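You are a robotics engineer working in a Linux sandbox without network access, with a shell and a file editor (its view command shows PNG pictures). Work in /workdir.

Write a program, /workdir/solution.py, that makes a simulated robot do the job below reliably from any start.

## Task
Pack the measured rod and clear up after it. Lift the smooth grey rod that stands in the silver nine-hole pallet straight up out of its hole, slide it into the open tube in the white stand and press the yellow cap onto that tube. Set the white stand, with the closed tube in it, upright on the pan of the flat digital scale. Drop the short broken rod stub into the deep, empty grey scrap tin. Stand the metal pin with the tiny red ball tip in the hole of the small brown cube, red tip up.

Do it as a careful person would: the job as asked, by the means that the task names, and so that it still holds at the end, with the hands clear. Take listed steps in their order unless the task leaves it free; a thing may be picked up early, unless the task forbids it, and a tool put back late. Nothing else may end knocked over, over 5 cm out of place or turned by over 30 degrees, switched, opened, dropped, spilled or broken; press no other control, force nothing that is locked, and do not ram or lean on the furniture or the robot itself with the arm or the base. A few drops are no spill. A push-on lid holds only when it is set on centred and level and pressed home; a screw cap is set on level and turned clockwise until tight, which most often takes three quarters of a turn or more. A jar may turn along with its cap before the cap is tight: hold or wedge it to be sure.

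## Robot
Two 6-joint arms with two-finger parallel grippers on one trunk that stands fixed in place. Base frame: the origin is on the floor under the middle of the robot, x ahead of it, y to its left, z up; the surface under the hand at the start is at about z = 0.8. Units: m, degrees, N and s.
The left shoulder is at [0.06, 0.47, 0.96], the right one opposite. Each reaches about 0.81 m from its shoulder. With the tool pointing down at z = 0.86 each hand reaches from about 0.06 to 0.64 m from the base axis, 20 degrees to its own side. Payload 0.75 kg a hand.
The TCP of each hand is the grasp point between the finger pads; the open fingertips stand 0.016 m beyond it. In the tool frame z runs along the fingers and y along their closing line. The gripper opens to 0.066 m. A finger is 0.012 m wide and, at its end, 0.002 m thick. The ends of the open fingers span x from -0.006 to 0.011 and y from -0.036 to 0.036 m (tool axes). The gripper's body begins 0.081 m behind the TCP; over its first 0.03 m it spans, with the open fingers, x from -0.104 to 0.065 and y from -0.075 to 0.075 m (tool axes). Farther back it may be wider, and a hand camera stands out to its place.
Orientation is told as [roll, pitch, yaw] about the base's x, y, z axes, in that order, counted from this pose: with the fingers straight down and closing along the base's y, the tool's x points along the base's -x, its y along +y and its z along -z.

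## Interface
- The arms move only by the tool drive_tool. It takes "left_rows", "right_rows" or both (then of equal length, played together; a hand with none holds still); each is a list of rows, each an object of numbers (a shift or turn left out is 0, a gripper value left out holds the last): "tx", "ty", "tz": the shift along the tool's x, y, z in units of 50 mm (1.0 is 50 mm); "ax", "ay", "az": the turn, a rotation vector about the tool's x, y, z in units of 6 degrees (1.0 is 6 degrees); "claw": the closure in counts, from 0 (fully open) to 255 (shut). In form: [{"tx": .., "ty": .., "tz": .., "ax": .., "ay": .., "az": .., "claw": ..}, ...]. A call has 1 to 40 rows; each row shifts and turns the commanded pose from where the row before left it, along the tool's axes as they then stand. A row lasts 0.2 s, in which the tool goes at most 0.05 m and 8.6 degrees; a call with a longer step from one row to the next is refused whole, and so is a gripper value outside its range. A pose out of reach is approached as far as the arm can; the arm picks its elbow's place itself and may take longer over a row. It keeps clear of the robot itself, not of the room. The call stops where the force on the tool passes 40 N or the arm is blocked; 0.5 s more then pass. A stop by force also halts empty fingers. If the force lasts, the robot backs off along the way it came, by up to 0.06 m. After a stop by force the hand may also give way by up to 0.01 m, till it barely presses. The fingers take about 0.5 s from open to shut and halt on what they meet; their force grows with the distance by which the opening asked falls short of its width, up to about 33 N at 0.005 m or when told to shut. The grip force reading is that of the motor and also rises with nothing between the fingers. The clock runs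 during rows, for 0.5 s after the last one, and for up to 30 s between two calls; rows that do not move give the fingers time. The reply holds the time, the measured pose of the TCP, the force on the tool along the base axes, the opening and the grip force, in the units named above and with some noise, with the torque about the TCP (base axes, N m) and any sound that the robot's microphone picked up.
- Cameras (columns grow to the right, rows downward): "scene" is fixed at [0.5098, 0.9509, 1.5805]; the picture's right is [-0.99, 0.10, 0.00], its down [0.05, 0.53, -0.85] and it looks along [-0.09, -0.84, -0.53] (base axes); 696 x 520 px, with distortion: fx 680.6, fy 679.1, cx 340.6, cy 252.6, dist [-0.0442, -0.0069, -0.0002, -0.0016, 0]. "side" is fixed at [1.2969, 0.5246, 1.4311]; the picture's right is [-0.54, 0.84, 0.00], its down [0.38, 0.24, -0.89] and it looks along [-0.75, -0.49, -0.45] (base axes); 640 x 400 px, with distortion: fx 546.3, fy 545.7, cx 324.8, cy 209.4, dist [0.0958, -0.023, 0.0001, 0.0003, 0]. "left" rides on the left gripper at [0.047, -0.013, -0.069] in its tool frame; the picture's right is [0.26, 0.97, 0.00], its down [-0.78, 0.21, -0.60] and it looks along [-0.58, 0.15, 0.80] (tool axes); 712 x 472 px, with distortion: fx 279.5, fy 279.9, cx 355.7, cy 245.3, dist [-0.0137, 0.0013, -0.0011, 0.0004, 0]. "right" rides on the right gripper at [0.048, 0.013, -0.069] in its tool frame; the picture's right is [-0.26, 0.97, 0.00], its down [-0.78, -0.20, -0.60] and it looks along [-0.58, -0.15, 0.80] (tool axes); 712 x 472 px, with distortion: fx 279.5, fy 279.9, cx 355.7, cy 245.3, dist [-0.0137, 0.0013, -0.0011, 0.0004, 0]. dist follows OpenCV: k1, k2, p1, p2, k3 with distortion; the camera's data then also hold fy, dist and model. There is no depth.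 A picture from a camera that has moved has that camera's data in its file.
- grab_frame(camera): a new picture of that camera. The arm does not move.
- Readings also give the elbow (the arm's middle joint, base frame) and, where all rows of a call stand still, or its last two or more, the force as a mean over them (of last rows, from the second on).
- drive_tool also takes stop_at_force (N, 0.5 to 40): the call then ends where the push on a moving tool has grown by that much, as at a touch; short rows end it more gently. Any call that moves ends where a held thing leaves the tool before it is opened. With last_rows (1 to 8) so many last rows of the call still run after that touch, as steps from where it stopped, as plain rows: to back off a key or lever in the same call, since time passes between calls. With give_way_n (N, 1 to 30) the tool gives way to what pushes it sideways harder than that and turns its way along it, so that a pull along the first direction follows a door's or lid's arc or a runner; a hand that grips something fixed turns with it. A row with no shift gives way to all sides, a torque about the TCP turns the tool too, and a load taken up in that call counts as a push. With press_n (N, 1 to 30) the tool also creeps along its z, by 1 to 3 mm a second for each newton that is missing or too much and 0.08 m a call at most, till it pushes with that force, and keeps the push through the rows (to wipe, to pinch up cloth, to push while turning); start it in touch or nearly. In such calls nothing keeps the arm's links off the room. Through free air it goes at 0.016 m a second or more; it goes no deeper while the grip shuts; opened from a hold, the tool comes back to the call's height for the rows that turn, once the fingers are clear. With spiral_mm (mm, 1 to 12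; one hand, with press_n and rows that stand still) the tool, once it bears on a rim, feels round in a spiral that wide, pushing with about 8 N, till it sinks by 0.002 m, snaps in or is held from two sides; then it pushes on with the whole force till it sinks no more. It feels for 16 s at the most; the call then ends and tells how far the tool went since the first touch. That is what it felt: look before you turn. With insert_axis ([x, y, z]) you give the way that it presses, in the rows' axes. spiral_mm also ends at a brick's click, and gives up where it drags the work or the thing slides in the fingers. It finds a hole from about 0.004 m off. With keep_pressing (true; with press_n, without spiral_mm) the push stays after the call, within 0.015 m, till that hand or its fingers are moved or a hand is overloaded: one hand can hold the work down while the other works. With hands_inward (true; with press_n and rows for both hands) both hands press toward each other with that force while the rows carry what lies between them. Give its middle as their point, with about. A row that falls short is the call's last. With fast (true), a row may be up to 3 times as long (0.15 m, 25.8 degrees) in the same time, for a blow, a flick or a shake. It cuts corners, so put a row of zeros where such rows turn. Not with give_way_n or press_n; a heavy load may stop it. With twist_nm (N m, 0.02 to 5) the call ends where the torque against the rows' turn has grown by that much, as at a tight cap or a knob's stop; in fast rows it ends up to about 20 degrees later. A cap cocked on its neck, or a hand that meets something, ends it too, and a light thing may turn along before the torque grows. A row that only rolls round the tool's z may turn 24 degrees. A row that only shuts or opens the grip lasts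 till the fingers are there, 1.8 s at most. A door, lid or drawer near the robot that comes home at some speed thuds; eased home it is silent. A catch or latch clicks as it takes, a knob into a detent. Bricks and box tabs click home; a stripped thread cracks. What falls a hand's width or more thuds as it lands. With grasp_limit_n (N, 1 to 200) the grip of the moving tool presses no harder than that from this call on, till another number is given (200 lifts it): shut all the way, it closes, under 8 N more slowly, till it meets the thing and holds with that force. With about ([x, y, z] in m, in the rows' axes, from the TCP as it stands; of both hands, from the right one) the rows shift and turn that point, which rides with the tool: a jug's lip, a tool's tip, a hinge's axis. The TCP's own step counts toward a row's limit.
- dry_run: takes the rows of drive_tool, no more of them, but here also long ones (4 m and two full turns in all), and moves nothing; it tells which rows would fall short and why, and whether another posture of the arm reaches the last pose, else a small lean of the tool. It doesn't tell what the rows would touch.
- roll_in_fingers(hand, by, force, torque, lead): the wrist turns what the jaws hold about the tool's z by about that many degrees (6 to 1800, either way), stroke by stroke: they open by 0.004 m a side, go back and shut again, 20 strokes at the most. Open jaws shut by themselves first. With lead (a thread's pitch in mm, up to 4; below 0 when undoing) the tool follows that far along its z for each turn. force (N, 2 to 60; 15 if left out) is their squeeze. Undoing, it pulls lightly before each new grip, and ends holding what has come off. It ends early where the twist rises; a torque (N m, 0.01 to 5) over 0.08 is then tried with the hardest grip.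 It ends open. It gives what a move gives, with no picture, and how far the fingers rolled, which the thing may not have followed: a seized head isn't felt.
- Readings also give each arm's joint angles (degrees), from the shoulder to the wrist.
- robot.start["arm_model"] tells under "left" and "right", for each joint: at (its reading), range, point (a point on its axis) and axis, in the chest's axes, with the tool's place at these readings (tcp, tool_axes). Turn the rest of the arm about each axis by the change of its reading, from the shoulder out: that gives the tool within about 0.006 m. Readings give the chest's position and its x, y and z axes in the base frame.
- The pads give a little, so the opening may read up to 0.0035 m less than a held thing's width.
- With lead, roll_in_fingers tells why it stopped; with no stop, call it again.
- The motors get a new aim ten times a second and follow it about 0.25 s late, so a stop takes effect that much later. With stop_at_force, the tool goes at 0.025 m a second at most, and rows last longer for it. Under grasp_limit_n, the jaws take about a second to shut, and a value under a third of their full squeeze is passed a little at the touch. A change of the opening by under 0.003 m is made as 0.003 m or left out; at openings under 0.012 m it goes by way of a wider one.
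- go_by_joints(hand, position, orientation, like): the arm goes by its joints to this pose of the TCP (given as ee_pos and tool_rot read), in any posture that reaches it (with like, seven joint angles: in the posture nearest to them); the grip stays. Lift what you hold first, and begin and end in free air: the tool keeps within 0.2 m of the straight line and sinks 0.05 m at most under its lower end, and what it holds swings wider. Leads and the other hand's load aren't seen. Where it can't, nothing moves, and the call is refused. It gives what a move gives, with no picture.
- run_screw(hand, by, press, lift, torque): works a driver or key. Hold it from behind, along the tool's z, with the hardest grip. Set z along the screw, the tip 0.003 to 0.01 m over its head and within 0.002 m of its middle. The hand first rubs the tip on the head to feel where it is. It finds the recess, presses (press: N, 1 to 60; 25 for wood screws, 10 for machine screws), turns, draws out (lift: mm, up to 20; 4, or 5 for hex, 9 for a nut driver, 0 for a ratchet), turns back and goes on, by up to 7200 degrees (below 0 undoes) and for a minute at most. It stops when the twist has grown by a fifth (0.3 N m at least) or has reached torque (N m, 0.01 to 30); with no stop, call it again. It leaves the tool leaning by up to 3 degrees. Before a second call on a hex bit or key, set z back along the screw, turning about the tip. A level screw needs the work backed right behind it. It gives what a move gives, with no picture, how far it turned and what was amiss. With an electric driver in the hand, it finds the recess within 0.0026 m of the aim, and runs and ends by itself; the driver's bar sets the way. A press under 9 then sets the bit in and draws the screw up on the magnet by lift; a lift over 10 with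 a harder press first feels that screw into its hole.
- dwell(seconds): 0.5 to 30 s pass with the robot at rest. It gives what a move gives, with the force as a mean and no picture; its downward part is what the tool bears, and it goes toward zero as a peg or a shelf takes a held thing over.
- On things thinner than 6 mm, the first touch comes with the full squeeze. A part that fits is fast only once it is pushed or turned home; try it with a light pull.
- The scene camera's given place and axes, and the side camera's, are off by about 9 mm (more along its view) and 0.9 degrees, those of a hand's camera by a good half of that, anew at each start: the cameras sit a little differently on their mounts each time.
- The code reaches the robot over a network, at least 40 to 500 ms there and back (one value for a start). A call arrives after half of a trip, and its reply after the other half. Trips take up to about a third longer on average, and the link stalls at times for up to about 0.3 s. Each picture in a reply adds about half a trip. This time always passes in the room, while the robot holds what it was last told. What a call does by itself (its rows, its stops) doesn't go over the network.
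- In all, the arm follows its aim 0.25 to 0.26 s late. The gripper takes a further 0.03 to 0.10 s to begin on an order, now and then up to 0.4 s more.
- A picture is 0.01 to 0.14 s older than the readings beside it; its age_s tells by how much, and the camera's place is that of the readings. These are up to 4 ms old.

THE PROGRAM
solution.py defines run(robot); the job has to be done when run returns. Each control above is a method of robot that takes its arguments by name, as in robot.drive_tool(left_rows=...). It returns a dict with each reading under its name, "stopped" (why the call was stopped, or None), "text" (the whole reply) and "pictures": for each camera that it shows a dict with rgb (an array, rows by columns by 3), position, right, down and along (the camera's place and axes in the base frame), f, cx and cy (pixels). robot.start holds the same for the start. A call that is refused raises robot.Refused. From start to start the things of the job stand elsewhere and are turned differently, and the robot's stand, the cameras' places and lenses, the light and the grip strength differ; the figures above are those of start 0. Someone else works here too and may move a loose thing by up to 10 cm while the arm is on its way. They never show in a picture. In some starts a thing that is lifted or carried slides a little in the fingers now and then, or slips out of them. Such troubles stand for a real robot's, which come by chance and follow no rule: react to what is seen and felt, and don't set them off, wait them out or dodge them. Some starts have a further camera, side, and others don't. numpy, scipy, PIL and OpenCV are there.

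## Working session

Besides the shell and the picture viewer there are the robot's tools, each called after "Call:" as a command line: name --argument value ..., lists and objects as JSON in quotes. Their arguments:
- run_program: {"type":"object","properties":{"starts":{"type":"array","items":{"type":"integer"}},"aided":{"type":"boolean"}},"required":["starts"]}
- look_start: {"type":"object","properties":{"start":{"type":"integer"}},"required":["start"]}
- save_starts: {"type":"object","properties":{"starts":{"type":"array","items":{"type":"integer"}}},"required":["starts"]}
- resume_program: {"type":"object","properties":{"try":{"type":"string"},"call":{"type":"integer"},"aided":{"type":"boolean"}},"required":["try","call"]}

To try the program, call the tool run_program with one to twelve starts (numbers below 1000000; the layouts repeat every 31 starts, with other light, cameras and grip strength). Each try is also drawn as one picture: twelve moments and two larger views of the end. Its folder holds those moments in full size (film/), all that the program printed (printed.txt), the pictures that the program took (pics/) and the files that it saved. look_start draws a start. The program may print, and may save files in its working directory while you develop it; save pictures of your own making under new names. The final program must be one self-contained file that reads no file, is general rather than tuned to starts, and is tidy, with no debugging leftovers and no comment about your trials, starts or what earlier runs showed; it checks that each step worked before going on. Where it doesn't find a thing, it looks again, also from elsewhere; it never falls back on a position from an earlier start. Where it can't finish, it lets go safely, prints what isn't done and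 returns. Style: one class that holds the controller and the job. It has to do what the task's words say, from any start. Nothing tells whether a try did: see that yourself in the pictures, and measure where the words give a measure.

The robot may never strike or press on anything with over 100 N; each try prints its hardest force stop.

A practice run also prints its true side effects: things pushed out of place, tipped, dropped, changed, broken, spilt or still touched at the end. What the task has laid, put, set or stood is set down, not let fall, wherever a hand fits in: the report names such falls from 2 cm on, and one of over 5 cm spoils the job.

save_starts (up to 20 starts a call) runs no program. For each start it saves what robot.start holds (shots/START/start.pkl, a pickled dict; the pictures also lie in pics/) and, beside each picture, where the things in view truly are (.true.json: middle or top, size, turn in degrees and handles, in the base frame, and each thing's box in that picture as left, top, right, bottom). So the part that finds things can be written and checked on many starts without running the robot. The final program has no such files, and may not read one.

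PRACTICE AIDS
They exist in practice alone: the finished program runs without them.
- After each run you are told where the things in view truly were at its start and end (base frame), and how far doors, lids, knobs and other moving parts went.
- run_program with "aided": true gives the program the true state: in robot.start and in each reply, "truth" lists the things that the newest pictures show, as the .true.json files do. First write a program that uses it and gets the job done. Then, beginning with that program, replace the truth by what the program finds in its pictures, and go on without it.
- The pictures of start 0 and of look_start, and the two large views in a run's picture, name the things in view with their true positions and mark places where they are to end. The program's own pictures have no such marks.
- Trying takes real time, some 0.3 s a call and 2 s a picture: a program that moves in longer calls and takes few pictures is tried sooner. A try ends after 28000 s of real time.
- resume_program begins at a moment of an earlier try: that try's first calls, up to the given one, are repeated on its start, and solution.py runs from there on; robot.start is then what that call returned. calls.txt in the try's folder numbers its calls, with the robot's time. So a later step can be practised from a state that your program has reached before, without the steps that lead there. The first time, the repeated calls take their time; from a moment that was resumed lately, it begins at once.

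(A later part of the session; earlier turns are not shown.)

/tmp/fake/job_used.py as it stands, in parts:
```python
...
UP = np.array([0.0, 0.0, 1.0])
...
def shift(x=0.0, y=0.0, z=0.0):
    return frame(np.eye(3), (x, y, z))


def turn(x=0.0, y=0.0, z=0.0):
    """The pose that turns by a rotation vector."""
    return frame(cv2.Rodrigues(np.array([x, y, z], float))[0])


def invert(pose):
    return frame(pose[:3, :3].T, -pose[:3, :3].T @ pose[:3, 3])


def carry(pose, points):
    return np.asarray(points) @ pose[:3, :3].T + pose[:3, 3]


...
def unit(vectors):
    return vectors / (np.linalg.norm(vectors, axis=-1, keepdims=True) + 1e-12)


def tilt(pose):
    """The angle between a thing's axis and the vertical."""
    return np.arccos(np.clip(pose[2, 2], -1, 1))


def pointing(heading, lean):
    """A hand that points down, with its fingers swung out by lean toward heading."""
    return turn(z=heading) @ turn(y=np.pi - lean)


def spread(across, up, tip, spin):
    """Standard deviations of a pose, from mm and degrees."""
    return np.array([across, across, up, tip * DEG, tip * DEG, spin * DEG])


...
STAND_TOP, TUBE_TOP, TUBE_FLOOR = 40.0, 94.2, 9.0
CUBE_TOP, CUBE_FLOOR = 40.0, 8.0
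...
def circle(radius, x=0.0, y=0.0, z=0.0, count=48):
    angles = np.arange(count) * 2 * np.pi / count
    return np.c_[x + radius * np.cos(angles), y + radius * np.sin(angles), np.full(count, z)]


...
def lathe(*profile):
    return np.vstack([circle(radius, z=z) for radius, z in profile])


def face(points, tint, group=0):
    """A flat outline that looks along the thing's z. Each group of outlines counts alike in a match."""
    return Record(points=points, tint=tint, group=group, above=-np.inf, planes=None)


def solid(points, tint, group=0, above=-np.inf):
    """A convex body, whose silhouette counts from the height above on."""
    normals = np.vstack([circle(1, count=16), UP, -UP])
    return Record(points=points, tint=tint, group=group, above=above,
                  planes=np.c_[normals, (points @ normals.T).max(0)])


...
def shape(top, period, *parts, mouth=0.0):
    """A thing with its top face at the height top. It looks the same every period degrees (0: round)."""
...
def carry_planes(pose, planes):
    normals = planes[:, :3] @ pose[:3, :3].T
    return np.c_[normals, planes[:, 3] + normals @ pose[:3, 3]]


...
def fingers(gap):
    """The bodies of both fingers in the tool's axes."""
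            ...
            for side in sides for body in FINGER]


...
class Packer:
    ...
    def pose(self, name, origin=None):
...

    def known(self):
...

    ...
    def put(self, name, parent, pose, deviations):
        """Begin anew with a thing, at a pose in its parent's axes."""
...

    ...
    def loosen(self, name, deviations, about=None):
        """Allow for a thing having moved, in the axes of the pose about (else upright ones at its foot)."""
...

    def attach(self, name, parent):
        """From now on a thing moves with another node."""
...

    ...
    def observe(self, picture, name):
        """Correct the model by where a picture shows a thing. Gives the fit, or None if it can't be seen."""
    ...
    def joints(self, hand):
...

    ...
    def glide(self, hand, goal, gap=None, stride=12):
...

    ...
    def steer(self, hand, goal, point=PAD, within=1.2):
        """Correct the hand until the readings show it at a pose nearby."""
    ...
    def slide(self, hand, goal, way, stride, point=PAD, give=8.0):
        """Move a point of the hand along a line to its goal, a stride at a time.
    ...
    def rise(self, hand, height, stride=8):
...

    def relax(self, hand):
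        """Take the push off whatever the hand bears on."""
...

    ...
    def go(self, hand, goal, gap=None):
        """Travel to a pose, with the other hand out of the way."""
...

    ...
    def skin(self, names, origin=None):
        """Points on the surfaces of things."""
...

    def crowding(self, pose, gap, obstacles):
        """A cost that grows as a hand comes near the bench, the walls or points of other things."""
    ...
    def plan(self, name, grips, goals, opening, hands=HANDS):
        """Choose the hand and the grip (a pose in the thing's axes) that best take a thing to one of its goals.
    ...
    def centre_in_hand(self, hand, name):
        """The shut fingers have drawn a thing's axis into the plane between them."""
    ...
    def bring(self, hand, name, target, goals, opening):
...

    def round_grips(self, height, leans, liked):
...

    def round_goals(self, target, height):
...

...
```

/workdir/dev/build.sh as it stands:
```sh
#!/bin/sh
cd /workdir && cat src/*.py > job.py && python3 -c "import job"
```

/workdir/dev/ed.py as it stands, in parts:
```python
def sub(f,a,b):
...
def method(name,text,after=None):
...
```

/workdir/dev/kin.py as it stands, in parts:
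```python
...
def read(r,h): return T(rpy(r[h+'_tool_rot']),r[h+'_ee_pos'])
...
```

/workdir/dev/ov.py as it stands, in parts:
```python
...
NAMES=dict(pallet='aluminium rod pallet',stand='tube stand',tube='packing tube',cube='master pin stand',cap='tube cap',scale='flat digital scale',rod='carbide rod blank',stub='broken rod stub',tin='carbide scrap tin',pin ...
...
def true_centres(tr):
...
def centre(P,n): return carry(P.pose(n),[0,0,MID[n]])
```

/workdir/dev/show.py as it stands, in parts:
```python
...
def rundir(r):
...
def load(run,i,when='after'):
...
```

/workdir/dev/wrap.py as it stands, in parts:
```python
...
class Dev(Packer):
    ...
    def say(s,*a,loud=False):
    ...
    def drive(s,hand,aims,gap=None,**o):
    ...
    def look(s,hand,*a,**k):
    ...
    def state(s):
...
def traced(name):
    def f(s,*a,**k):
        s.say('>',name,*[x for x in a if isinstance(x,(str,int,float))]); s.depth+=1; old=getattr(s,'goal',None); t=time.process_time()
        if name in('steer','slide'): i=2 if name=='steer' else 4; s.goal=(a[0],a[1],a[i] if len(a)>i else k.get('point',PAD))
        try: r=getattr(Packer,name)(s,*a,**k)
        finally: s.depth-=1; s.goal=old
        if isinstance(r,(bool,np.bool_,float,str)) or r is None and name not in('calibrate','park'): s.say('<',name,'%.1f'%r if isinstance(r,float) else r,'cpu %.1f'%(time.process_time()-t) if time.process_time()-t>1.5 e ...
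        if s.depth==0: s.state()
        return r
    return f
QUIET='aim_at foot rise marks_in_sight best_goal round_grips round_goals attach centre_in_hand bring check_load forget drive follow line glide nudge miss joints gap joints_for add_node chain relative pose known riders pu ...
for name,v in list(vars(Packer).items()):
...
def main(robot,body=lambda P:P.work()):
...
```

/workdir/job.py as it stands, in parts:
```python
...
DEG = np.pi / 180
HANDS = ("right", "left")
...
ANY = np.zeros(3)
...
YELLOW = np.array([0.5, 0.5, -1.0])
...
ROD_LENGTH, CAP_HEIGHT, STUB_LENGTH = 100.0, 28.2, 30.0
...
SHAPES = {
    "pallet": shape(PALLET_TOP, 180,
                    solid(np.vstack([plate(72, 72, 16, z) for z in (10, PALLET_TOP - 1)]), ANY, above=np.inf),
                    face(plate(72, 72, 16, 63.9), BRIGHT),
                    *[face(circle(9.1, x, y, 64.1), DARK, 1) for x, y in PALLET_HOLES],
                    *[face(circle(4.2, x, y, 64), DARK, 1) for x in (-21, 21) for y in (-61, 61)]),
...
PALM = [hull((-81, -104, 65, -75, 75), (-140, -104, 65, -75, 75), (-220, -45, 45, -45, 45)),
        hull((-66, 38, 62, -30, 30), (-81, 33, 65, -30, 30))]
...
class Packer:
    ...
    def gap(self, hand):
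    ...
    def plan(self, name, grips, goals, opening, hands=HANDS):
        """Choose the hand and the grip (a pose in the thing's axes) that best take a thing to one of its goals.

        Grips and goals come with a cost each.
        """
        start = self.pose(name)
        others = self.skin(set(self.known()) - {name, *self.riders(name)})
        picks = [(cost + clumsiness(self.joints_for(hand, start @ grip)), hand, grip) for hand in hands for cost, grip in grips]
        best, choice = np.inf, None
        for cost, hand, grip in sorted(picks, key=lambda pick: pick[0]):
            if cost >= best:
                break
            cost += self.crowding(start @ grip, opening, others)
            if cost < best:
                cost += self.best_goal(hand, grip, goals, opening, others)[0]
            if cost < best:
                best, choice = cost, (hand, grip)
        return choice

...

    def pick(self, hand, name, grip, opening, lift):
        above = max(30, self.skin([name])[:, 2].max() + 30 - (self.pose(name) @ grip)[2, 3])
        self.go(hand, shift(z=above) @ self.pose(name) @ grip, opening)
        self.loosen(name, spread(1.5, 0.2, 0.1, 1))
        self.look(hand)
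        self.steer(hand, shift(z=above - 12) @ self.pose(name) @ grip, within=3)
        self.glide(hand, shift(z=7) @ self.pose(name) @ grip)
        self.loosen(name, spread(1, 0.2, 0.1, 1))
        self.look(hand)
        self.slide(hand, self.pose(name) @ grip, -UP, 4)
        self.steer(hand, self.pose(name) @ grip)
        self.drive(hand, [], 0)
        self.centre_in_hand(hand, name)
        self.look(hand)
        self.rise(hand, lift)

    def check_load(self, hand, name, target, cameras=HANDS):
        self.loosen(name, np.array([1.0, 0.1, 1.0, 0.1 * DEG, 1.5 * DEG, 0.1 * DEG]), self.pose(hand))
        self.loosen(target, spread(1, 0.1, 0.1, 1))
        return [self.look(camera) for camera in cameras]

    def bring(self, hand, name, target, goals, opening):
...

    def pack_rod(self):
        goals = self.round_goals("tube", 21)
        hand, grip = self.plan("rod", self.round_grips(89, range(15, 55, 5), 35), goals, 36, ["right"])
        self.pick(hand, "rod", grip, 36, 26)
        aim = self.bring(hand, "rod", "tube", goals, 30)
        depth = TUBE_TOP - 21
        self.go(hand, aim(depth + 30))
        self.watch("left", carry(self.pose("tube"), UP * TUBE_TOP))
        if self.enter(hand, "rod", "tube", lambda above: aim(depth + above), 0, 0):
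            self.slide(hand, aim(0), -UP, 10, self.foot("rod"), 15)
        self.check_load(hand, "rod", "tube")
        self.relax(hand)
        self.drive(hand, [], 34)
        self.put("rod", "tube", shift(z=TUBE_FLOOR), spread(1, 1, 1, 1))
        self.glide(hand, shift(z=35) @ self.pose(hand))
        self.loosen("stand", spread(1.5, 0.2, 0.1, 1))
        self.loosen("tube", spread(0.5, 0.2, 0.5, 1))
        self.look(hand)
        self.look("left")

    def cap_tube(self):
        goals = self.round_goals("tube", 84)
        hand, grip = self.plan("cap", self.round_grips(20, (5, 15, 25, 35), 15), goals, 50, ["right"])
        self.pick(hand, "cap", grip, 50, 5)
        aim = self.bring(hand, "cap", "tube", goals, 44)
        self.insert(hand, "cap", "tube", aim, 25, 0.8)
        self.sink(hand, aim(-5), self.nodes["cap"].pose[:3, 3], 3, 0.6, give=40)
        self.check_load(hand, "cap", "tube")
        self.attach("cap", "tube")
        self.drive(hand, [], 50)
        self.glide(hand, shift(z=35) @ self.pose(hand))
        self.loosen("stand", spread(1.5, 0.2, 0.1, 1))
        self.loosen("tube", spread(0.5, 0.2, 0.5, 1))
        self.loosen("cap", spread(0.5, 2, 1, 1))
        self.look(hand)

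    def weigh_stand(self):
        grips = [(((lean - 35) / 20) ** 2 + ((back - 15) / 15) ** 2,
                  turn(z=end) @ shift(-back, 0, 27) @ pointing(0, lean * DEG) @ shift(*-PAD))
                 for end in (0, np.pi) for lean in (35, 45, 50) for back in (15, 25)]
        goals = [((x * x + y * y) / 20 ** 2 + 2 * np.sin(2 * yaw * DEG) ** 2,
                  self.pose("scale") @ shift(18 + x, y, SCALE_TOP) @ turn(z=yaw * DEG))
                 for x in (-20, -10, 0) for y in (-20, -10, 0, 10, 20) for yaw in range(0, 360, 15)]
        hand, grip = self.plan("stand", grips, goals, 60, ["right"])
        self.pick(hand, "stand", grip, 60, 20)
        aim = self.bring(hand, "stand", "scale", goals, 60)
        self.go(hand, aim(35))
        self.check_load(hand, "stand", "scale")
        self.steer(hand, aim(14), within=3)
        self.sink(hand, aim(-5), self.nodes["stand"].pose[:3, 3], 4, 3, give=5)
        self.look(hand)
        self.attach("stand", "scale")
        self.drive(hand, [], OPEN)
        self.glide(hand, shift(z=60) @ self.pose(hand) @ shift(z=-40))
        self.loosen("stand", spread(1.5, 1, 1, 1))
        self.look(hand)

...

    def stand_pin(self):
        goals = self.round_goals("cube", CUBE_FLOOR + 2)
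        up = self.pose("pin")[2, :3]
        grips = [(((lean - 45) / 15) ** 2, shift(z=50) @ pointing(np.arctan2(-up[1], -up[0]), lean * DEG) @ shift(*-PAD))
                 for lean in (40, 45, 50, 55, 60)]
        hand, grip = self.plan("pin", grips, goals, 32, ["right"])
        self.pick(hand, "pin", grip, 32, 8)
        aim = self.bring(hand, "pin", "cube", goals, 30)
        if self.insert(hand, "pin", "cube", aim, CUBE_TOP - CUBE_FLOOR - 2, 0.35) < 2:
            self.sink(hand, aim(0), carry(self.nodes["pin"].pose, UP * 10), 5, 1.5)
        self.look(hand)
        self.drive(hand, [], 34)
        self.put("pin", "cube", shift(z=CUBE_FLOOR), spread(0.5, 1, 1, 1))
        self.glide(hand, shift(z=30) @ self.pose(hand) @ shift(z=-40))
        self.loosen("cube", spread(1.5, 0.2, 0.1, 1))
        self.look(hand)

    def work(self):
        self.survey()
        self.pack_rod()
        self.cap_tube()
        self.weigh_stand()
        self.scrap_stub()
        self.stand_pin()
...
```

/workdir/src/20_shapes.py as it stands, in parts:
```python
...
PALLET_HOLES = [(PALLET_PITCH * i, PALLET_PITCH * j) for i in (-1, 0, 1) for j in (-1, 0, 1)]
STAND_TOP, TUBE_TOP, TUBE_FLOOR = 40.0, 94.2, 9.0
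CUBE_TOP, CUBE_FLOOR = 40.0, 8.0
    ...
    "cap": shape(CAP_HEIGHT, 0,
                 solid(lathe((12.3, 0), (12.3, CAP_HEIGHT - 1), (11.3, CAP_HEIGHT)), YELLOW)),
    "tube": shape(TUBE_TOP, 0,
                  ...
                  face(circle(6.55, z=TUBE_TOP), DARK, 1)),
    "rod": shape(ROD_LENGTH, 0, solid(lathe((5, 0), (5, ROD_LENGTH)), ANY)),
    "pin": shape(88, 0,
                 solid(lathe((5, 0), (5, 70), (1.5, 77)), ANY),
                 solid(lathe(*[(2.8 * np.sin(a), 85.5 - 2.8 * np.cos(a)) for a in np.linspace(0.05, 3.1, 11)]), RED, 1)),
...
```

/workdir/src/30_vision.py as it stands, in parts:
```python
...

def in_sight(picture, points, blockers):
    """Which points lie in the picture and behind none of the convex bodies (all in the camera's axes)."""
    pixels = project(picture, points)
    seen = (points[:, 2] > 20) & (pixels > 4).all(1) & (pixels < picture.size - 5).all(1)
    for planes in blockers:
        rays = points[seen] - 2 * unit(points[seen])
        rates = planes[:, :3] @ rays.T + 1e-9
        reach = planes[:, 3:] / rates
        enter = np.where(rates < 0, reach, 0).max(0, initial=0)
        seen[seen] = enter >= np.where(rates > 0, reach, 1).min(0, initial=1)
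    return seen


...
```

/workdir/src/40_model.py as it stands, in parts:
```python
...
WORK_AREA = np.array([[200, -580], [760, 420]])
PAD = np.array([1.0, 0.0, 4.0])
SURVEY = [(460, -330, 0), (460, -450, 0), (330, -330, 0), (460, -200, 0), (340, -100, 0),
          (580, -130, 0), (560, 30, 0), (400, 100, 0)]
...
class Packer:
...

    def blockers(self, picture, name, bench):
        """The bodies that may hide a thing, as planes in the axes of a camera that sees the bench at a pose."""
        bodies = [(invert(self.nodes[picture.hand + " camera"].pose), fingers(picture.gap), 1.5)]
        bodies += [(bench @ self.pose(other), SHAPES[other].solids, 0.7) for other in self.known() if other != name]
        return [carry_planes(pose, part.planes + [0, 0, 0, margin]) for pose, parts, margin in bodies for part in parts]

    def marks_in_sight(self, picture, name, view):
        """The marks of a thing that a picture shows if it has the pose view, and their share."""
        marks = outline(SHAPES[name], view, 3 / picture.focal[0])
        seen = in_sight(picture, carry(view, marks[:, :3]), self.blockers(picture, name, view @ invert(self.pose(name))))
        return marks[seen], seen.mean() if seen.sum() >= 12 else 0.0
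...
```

View /workdir/dev/m0.png

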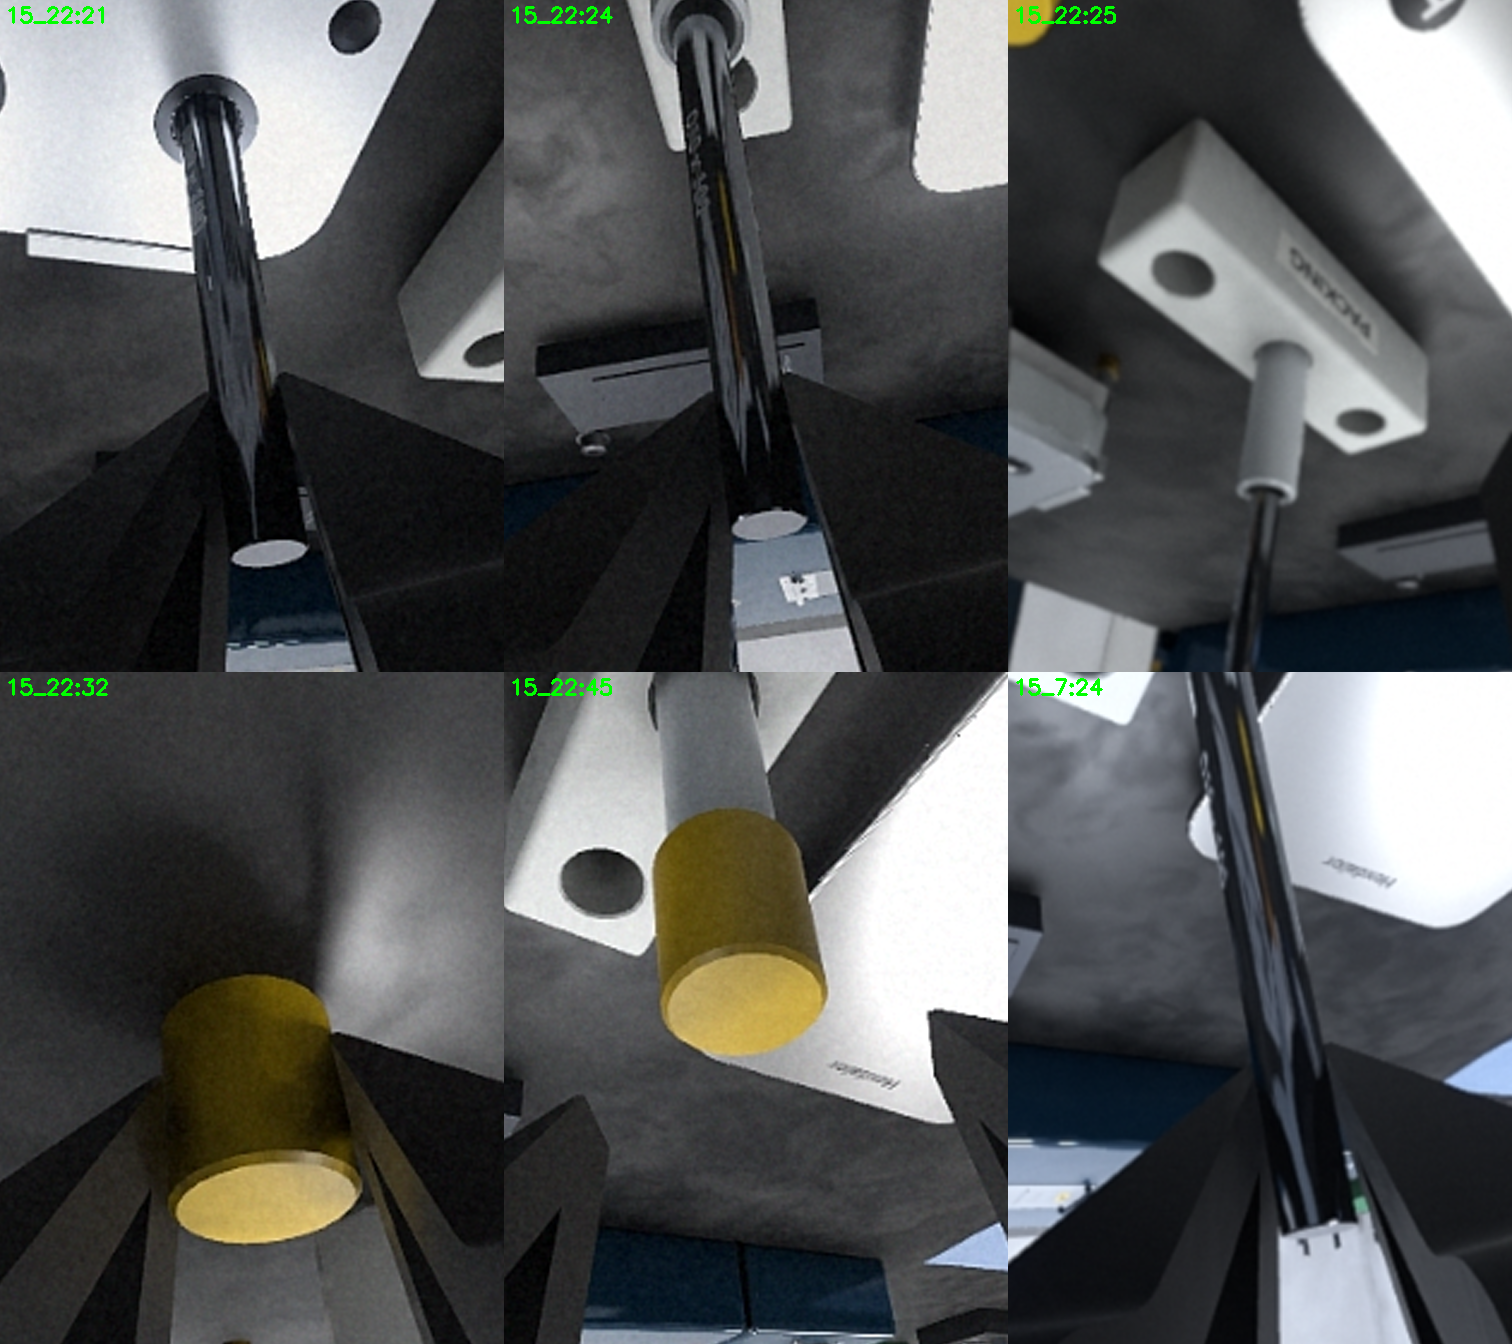

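```bash
cd /workdir && python3 - <<'E'
import sys; sys.path.insert(0,'/workdir/dev')
from ed import *
sub(20,'''(11.3, CAP_HEIGHT)), YELLOW)),''','''(11.3, CAP_HEIGHT)), YELLOW),
                 face(circle(11.3, z=CAP_HEIGHT), ANY, 1)),''')
sub(20,'''    "rod": shape(ROD_LENGTH, 0, solid(lathe((5, 0), (5, ROD_LENGTH)), ANY)),''','''    "rod": shape(ROD_LENGTH, 0,
                 solid(lathe((5, 0), (5, ROD_LENGTH)), ANY),
                 face(circle(5, z=ROD_LENGTH), ANY, 1)),''')
method('blockers','''
    def blockers(self, picture, name, bench):
        """The bodies that may hide a thing, as planes in the axes of a camera that sees the bench at a pose."""
        holder = self.nodes[name].parent
        bodies = [(invert(self.nodes[picture.hand + " camera"].pose), fingers(picture.gap + 7 * (holder == picture.hand)), 1.5)]
        if holder in HANDS and holder != picture.hand:
            bodies.append((bench @ self.pose(holder), fingers(self.gap(holder)) + PALM, 1.5))
        bodies += [(bench @ self.pose(other), SHAPES[other].solids, 0.7) for other in self.known() if other != name]
        return [carry_planes(pose, part.planes + [0, 0, 0, margin]) for pose, parts, margin in bodies for part in parts]
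''')
E
dev/build.sh; cat > dev/inhand.py <<'E'
"free fits of held things: inhand.py name runs"
from show import *
name=sys.argv[1]
def truths(run):
    return {n:{x['name']:x for x in r.get('truth') or []} for n,k,a,r in pickle.load(open(rundir(run)+'/calls.pkl','rb'))['calls']}
for run in sys.argv[2:]:
    for f in sorted(glob.glob(rundir(run)+'/s/*.pkl'))[18:]:
        i=int(f[-7:-4]); P,pic=load(run,i,'before')
        if P.nodes[name].parent!=pic.hand: continue
        P.loosen(name,np.array([3,.3,3,.5*DEG,6*DEG,.5*DEG]),P.pose(pic.hand)); fit=P.observe(pic,name)
        if not fit: continue
        t={x['name']:x for x in pic.d['truth'] or []}.get(NAMES[name]); R=turn(z=-P.joints(pic.hand)[0])
        def st():
            W=R@P.pose(name); e=carry(R,centre(P,name)-centre(P,'stand')); tt=true_centres(pic.d['truth'])
            return 'tilt %5.1f %5.1f'%tuple(W[:2,2]/DEG)+(' err %s'%np.round(e-carry(R,tt[name]-tt['stand']),1) if name in tt and 'stand' in tt else '')+' foot %s'%np.round(P.nodes[name].pose[[0,2],3],1)
        s='%s:%d m%.2f %s true %s'%(run,i,fit.match,st(),t and t['tilt'])
        try: Q,p2=load(run,i+1,'before')
        except Exception: p2=pic
        if p2.hand!=pic.hand:
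            for n in P.known():
                f=P.observe(p2,n)
                if n==name and f: s+=' || m%.2f %s'%(f.match,st())
        print(s)
E
cd dev; OMP_NUM_THREADS=1 python3 inhand.py cap 15_27 15_22 15_7;  OMP_NUM_THREADS=1 python3 inhand.py rod 15_27 15_22 15_7
```

```text
15_27:32 m0.76 tilt   0.1   0.1 err [-0.9 -0.6  0.3] foot [ 9.  20.1] true 0
15_27:33 m0.80 tilt   6.9  -2.3 err [-0.3  0.7  0.3] foot [ 9.3 19.8] true 7 || m0.86 tilt   7.0  -2.3 err [-0.3  0.7  0.1] foot [ 9.3 19.8]
15_27:35 m0.81 tilt   6.4  -2.2 err [-1.   0.1  0.5] foot [ 9.4 19.8] true 7 || m1.00 tilt   6.5  -2.2 err [-0.9  0.1  0.6] foot [ 9.3 19.7]
15_27:37 m0.83 tilt   0.5  -0.1 err [-0.4  0.3  0.4] foot [10.  18.9] true 0
15_27:39 m0.83 tilt   6.9  -3.1 err [-1.   1.   0.7] foot [10.  18.9] true 8 || m1.00 tilt   6.9  -3.1 err [-0.7  1.   1. ] foot [10.  18.9]
15_27:41 m0.78 tilt   6.7  -2.5 err [-0.  -0.4  1. ] foot [ 9.8 19.1] true 7 || m1.00 tilt   6.8  -2.5 err [-0.2 -0.3  0.4] foot [ 9.8 19.1]
15_27:43 m0.83 tilt   0.7  -0.3 err [-0.2  0.3  1.1] foot [10.3 18.2] true 1
15_27:45 m0.79 tilt   8.0  -2.5 err [-0.5  0.8  0.1] foot [10.4 18.1] true 8
15_27:47 m0.78 tilt   6.8  -2.1 err [-0.2  0.2  0.7] foot [10.1 18.3] true 7
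15_27:49 m0.87 tilt   2.0  -0.4 err [-0.3 -0.2  0.9] foot [10.6 17.3] true 2
15_27:51 m0.72 tilt   9.0  -3.4 err [-1.3  0.5  0.7] foot [10.8 16.8] true 9
15_27:53 m0.73 tilt   7.5  -3.3 err [-0.7  0.4  0.9] foot [10.9 16.8] true 7
15_27:55 m0.41 tilt  -0.7   0.4 err [-2.   1.  -2.3] foot [10.8 16.9] true 24
15_27:57 m0.44 tilt  -0.6   0.6 err [-1.6  1.4 -2.8] foot [10.8 16.9] true 23
15_27:59 m0.09 tilt   0.6   0.6 err [  3.9  -1.9 -27.2] foot [ 3.8 16.4] true 8
15_27:61 m0.11 tilt   0.5   0.8 err [  4.1  -1.4 -28.4] foot [ 3.8 16.4] true 8
15_27:63 m0.14 tilt   0.8   0.8 err [  5.1  -1.7 -28.4] foot [ 3.8 16.4] true 9
15_22:32 m0.74 tilt  -0.2   0.4 err [ 0.3 -0.3 -0. ] foot [ 8.  22.2] true 0
15_22:33 m0.84 tilt   8.2   1.8 err [-0.9 -0.5  0.6] foot [ 8.6 21.7] true 9 || m0.96 tilt   8.5   1.8 err [-0.3 -0.3 -0.1] foot [ 8.5 22. ]
15_22:35 m0.82 tilt   8.2   1.4 err [-0.6  0.5  0.9] foot [ 8.4 21.9] true 9 || m0.93 tilt   8.5   1.4 err [-0.4  0.6  0.4] foot [ 8.3 22.2]
15_22:37 m0.80 tilt   1.0   1.5 err [-0.4 -0.6 -0.2] foot [ 8.9 21.6] true 2 || m0.90 tilt   1.2   1.5 err [-0.4 -0.3 -0.9] foot [ 8.8 21.8]
15_22:39 m0.76 tilt   0.2   0.8 err [-0.9 -0.5 -0.7] foot [ 8.9 20.8] true 1 || m0.93 tilt   0.4   0.8 err [-0.3 -0.5 -0.8] foot [ 8.8 21. ]
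15_22:41 m0.79 tilt   0.1   0.7 err [-1.  -0.1  0.2] foot [ 8.8 20.8] true 0 || m0.93 tilt   0.5   0.7 err [-0.5 -0.1 -0.1] foot [ 8.7 21.1]
15_22:43 m0.79 tilt   0.1   0.7 err [-1.2  0.1  0.1] foot [ 8.9 20.7] true 0 || m0.93 tilt   0.4   0.8 err [-0.7  0.2 -0.1] foot [ 8.8 21. ]
15_7:32 m0.69 tilt   0.6  -0.8 err [-1.2  0.3  0.1] foot [12.8 18.5] true 0
15_7:33 m0.72 tilt   9.1  -0.6 err [-0.3 -0.1 -0.2] foot [12.9 18.4] true 8 || m1.00 tilt   8.6  -0.6 err [ 0.2 -0.1 -0.1] foot [12.7 18.6]
15_7:35 m0.71 tilt   9.1  -0.6 err [ 0.2 -0.  -0.1] foot [13.  18.4] true 8
15_7:37 m0.72 tilt  -1.4   0.1 err [-0.9  0.  -0. ] foot [12.9 18.6] true 2
15_7:39 m0.66 tilt   1.0   0.3 err [-0.1 -0.9 -0.9] foot [11.2 15.4] true 0 || m0.75 tilt   0.8   0.5 err [-0.1 -0.7 -1. ] foot [11.1 15.5]
15_7:41 m0.66 tilt   1.0   0.1 err [ 0.  -0.2 -0.5] foot [10.9 15.3] true 0 || m0.85 tilt   0.8   0.3 err [-0.  -0.2 -0.5] foot [10.9 15.4]
15_7:43 m0.66 tilt   1.2   0.1 err [-1.4  0.  -0.3] foot [11.  15.3] true 0 || m0.84 tilt   0.7   0.2 err [-0.8 -0.  -0.3] foot [10.8 15.6]
15_27:21 m0.76 tilt   1.0  -0.2 err [ 1.5 -0.5 -0.3] foot [38.7 83.2] true 0
15_27:22 m0.79 tilt   0.6  -0.1 err [ 1.3 -0.4 -1.4] foot [38.3 85.4] true 1 || m0.72 tilt   0.3   0.1 err [0.  0.2 0.4] foot [38.3 83.5]
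15_27:24 m0.77 tilt   0.2  -0.2 err [ 0.6 -1.1  0.2] foot [38.2 84.1] true 0 || m0.89 tilt  -1.5   1.2 err [ 0.9 -1.5 -5.3] foot [38.2 90. ]
15_22:21 m0.90 tilt  -0.8  -0.1 err [ 2.8 -0.  -0.7] foot [42.6 82.9] true 0
15_22:22 m0.85 tilt   0.3  -0.1 err [ 0.7 -0.1 -0.7] foot [45.7 84.1] true 0 || m0.67 tilt  -0.0   0.3 err [-0.3  0.4 -0.2] foot [45.7 83.6]
15_22:24 m0.90 tilt   0.2   0.8 err [ 1.2 -1.  -0.2] foot [46.7 85.1] true 1 || m0.63 tilt  -0.7   1.6 err [ 0.4 -0.1  0.8] foot [46.5 84.3]
15_22:26 m0.87 tilt  -2.4   2.4 err [ 3.1 -2.6 -0.4] foot [43.  87.3] true 2
15_7:21 m0.87 tilt  -1.4   0.8 err [ 5.2 -3.8 -2.4] foot [54.7 74.8] true 1
15_7:22 m0.79 tilt  -0.6   0.2 err [-0.  -0.4 -1.4] foot [58.8 70.2] true 1 || m0.61 tilt  -0.1   0.3 err [ 0.  -0.7 -0.8] foot [58.9 70. ]
15_7:24 m0.77 tilt  -1.6   0.5 err [-1.   0.1 -0.2] foot [58.8 70. ] true 1 || m0.75 tilt  -0.8   0.6 err [-0.6  0.1 -0.2] foot [58.9 70. ]
15_7:26 m0.86 tilt   0.7   0.7 err [ 0.3 -0.1  0.8] foot [58.6 69.2] true 1
```

```bash
cd /workdir && python3 - <<'E'
import sys; sys.path.insert(0,'/workdir/dev')
from ed import *
sub(20,'(12.3, 0), (12.3, CAP_HEIGHT - 1), (11.3, CAP_HEIGHT)','(12.35, 0), (12.35, CAP_HEIGHT - 1), (11.35, CAP_HEIGHT)')
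sub(20,'circle(11.3,','circle(11.35,')
method('check_load','''
    def check_load(self, hand, name, target):
        self.loosen(name, np.array([1.0, 0.1, 1.0, 0.1 * DEG, 1.5 * DEG, 0.1 * DEG]), self.pose(hand))
        self.loosen(target, spread(1, 0.1, 0.1, 1))
        return self.look(hand)
''')
method('enter','''
    def enter(self, hand, name, target, aim, tip, lead, over, stay):
        """Bring the foot of the held thing just past the rim of its target."""
        outward = unit((self.pose(target)[:3, 3] - self.links[hand][0]) * [1, 1, 0])

        def at(out, up, tipped):
            foot = carry(aim(0), self.foot(name))
            return shift(*foot + out * outward + up * UP) @ turn(*np.cross(UP, outward) * tipped * DEG) @ shift(*-foot) @ aim(0)

        self.steer(hand, at(0, 22, tip), self.foot(name), 2)
        self.check_load(hand, name, target)
        self.slide(hand, at(-lead / 2, 11, tip), -UP, 5, self.foot(name))
        self.slide(hand, at(-lead, 7, tip), -UP, 2, self.foot(name))
        self.check_load(hand, name, target)
        self.slide(hand, at(-lead, -0.5, tip), -UP, 1.3, self.foot(name), give=3)
        self.glide(hand, at(over, -1.5, tip), stride=1)
        self.glide(hand, at(over, -3, tip / 2), stride=1)
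        self.glide(hand, at((over + stay) / 2, -4, 0), stride=1)
        return self.slide(hand, at(stay, -5, 0), -UP, 1.5, self.foot(name), give=4) < 2
''')
method('pick','''
    def pick(self, hand, name, grip, opening, lift):
        above = max(30, self.skin([name])[:, 2].max() + 30 - (self.pose(name) @ grip)[2, 3])
        self.go(hand, shift(z=above) @ self.pose(name) @ grip, opening)
        self.loosen(name, spread(1.5, 0.2, 0.1, 1))
        self.look(hand)
        self.steer(hand, shift(z=above - 12) @ self.pose(name) @ grip, within=3)
        self.glide(hand, shift(z=7) @ self.pose(name) @ grip)
        self.loosen(name, spread(1, 0.2, 0.1, 1))
        self.look(hand)
        if tilt(self.pose(name)) > 1:
            self.slide(hand, shift(z=-4) @ self.pose(name) @ grip, -UP, 2, give=4)
            self.relax(hand)
        else:
            self.slide(hand, self.pose(name) @ grip, -UP, 4)
            self.steer(hand, self.pose(name) @ grip)
        self.drive(hand, [], 0)
        self.centre_in_hand(hand, name)
        self.look(hand)
        self.rise(hand, lift)
''')
method('lying_grips','''
    def lying_grips(self, name, along, leans, liked):
        """Grips with the very tips of the fingers on a round thing that lies; leans are as when it stands."""
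        up = self.pose(name)[2, :3]
        under = shift(z=along) @ turn(z=np.arctan2(-up[1], -up[0])) @ shift(x=SHAPES[name].width / 2 - 1)
        return [(((lean - liked) / 15) ** 2, under @ pointing(0, lean * DEG) @ shift(*-TOE)) for lean in leans]
''',after='round_grips')
sub(40,'PAD = np.array([1.0, 0.0, 4.0])\n','PAD, TOE = np.array([1.0, 0.0, 4.0]), np.array([-4.0, 0.0, 16.0])\n')
sub(60,'cost += self.crowding(start @ grip, opening, others)','cost += self.crowding(shift(z=6 * (tilt(start) > 1)) @ start @ grip, opening, others)')
method('pack_rod','''
    def pack_rod(self):
        goals = self.round_goals("tube", 21)
        hand, grip = self.plan("rod", self.round_grips(88, range(15, 55, 5), 35), goals, 36, ["right"])
        self.pick(hand, "rod", grip, 36, 26)
        aim = self.bring(hand, "rod", "tube", goals, 30)
        depth = TUBE_TOP - 21
        self.go(hand, aim(depth + 30))
        if self.enter(hand, "rod", "tube", lambda above: aim(depth + above), 0, 0, 0, 0):
            self.slide(hand, aim(0), -UP, 10, self.foot("rod"), 15)
        self.relax(hand)
        self.drive(hand, [], 34)
        self.put("rod", "tube", shift(z=TUBE_FLOOR), spread(1, 1, 1, 1))
        self.glide(hand, shift(z=35) @ self.pose(hand))
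        self.loosen("stand", spread(1.5, 0.2, 0.1, 1))
        self.loosen("tube", spread(0.5, 0.2, 0.5, 1))
        self.look(hand)
''')
method('cap_tube','''
    def cap_tube(self):
        goals = self.round_goals("tube", TUBE_TOP)
        hand, grip = self.plan("cap", self.round_grips(19, range(5, 50, 5), 25), goals, 50, ["right"])
        self.pick(hand, "cap", grip, 50, 5)
        aim = self.bring(hand, "cap", "tube", goals, 44)
        self.go(hand, aim(45))
        for trial in range(8):
            if self.enter(hand, "cap", "tube", aim, -12, 2.5, 4, 0) and trial >= self.TRIALS:
                break
            self.relax(hand)
            self.rise(hand, 12, 6)
        self.check_load(hand, "cap", "tube")
        self.slide(hand, aim(-14), -UP, 3, self.foot("cap"), give=30)
        self.relax(hand)
        self.check_load(hand, "cap", "tube")
        self.attach("cap", "tube")
        self.drive(hand, [], 50)
        self.glide(hand, shift(z=35) @ self.pose(hand))
        self.loosen("stand", spread(1.5, 0.2, 0.1, 1))
        self.loosen("tube", spread(0.5, 0.2, 0.5, 1))
        self.loosen("cap", spread(0.5, 2, 1, 1))
        self.look(hand)
''')
sub(60,'self.sink(hand, aim(-5), self.nodes["stand"].pose[:3, 3], 4, 3, give=5)','self.slide(hand, aim(-5), -UP, 4, self.foot("stand"), give=5)\n        self.relax(hand)')
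method('stand_pin','''
    def stand_pin(self):
        goals = self.round_goals("cube", CUBE_FLOOR + 2)
        hand, grip = self.plan("pin", self.lying_grips("pin", 46, range(35, 75, 5), 45), goals, 26, ["right"])
        self.pick(hand, "pin", grip, 26, 8)
        aim = self.bring(hand, "pin", "cube", goals, 30)
        depth = CUBE_TOP - CUBE_FLOOR - 2
        self.go(hand, aim(depth + 30))
        for trial in range(8):
            if self.enter(hand, "pin", "cube", lambda above: aim(depth + above), 14, 2, 2, 1.5) and trial >= self.TRIALS:
                break
            self.check_load(hand, "pin", "cube")
            self.relax(hand)
            self.rise(hand, 12, 6)
        self.check_load(hand, "pin", "cube")
        self.slide(hand, aim(0), -UP, 5, self.foot("pin"))
        self.relax(hand)
        self.drive(hand, [], 34)
        self.put("pin", "cube", shift(z=CUBE_FLOOR), spread(0.5, 1, 1, 1))
        self.glide(hand, self.pose(hand) @ shift(z=-50))
        self.loosen("cube", spread(1.5, 0.2, 0.1, 1))
        self.look(hand)
''')
sub(20,'40.0, 94.2, 9.0','40.0, 94.2, 9.5')
E
dev/build.sh
cat > solution.py <<'E'
import sys; sys.path.insert(0,'/workdir/dev')
from wrap import *
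Dev.TRIALS=3
def run(robot): main(robot)
E
python3 - <<'E'
s=open('/workdir/dev/wrap.py').read()
s=s.replace("        if s.depth==0: s.state()","        if name in('pick','enter','relax'): s.say('JOINTS',name,a[1:2],np.round(s.joints(a[0])/DEG).astype(int))\n        if s.depth==0: s.state()")
open('/workdir/dev/wrap.py','w').write(s)
E
for n in 7 0 22 27; do python3 dev/fake.py $n; grep "JOINTS [pe]\|Error" /tmp/fake/log.txt | sed 's/.*JOINTS//' | awk '!s[$1$2]++'; echo; done
```

```text
d, grip = self.plan("stub", self.round_grips(20, (0, 10, 20, 30), 5), goals, 32)
    ^^^^^^^^^^
TypeError: cannot unpack non-iterable NoneType object

 pick ('rod',) [ 34  23  86 -33  41  53]
 enter ('rod',) [ 33  38  56  11  46 -17]
 pick ('cap',) [ 57  46  74 -47  57  97]
 enter ('cap',) [36 41 65 -7 34 11]
 pick ('stand',) [ 47  47  72 -61  40  88]
TypeError: cannot unpack non-iterable NoneType object

 pick ('rod',) [ 32  14  97 -17  36  28]
 enter ('rod',) [ 36  31  67   7  48 -12]
 pick ('cap',) [ 58  40  80 -35  56  92]
 enter ('cap',) [ 36  37  68   6  45 -12]
 pick ('stand',) [ 49  40  81 -56  40  88]
 pick ('stub',) [-53  54  47   1  68  -8]
 pick ('pin',) [ 43  44  62 -25  98 -45]
 enter ('pin',) [ 65  45  70 -43 100 131]

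 pick ('rod',) [ 26   5 109   3  37  -6]
 enter ('rod',) [ 45  25  75 -24  60  53]
 pick ('cap',) [ 59  33  91 -30  59 105]
 enter ('cap',) [ 36  27  84   5  45 -12]
 pick ('stand',) [ 48  31  94 -44  38  79]
 pick ('stub',) [-56  45  65  -4  61  21]
 pick ('pin',) [ 46  37  80 -30  97 -39]
 enter ('pin',) [ 63  35  84 -29  97 143]

 pick ('rod',) [  6  -2 115  -4  42   8]
 enter ('rod',) [ 24   8  99 -13  51  30]
 pick ('cap',) [ 40  21 112 -22  58 128]
 enter ('cap',) [ 23  15 101 -11  46  29]
 pick ('stand',) [ 27  16 120 -53  19  75]
 pick ('stub',) [ 46  18 114   8  40 -35]
 pick ('pin',) [ 29  23 109 -43  81 -41]
 enter ('pin',) [ 43  13 117 -28  81 146]
```

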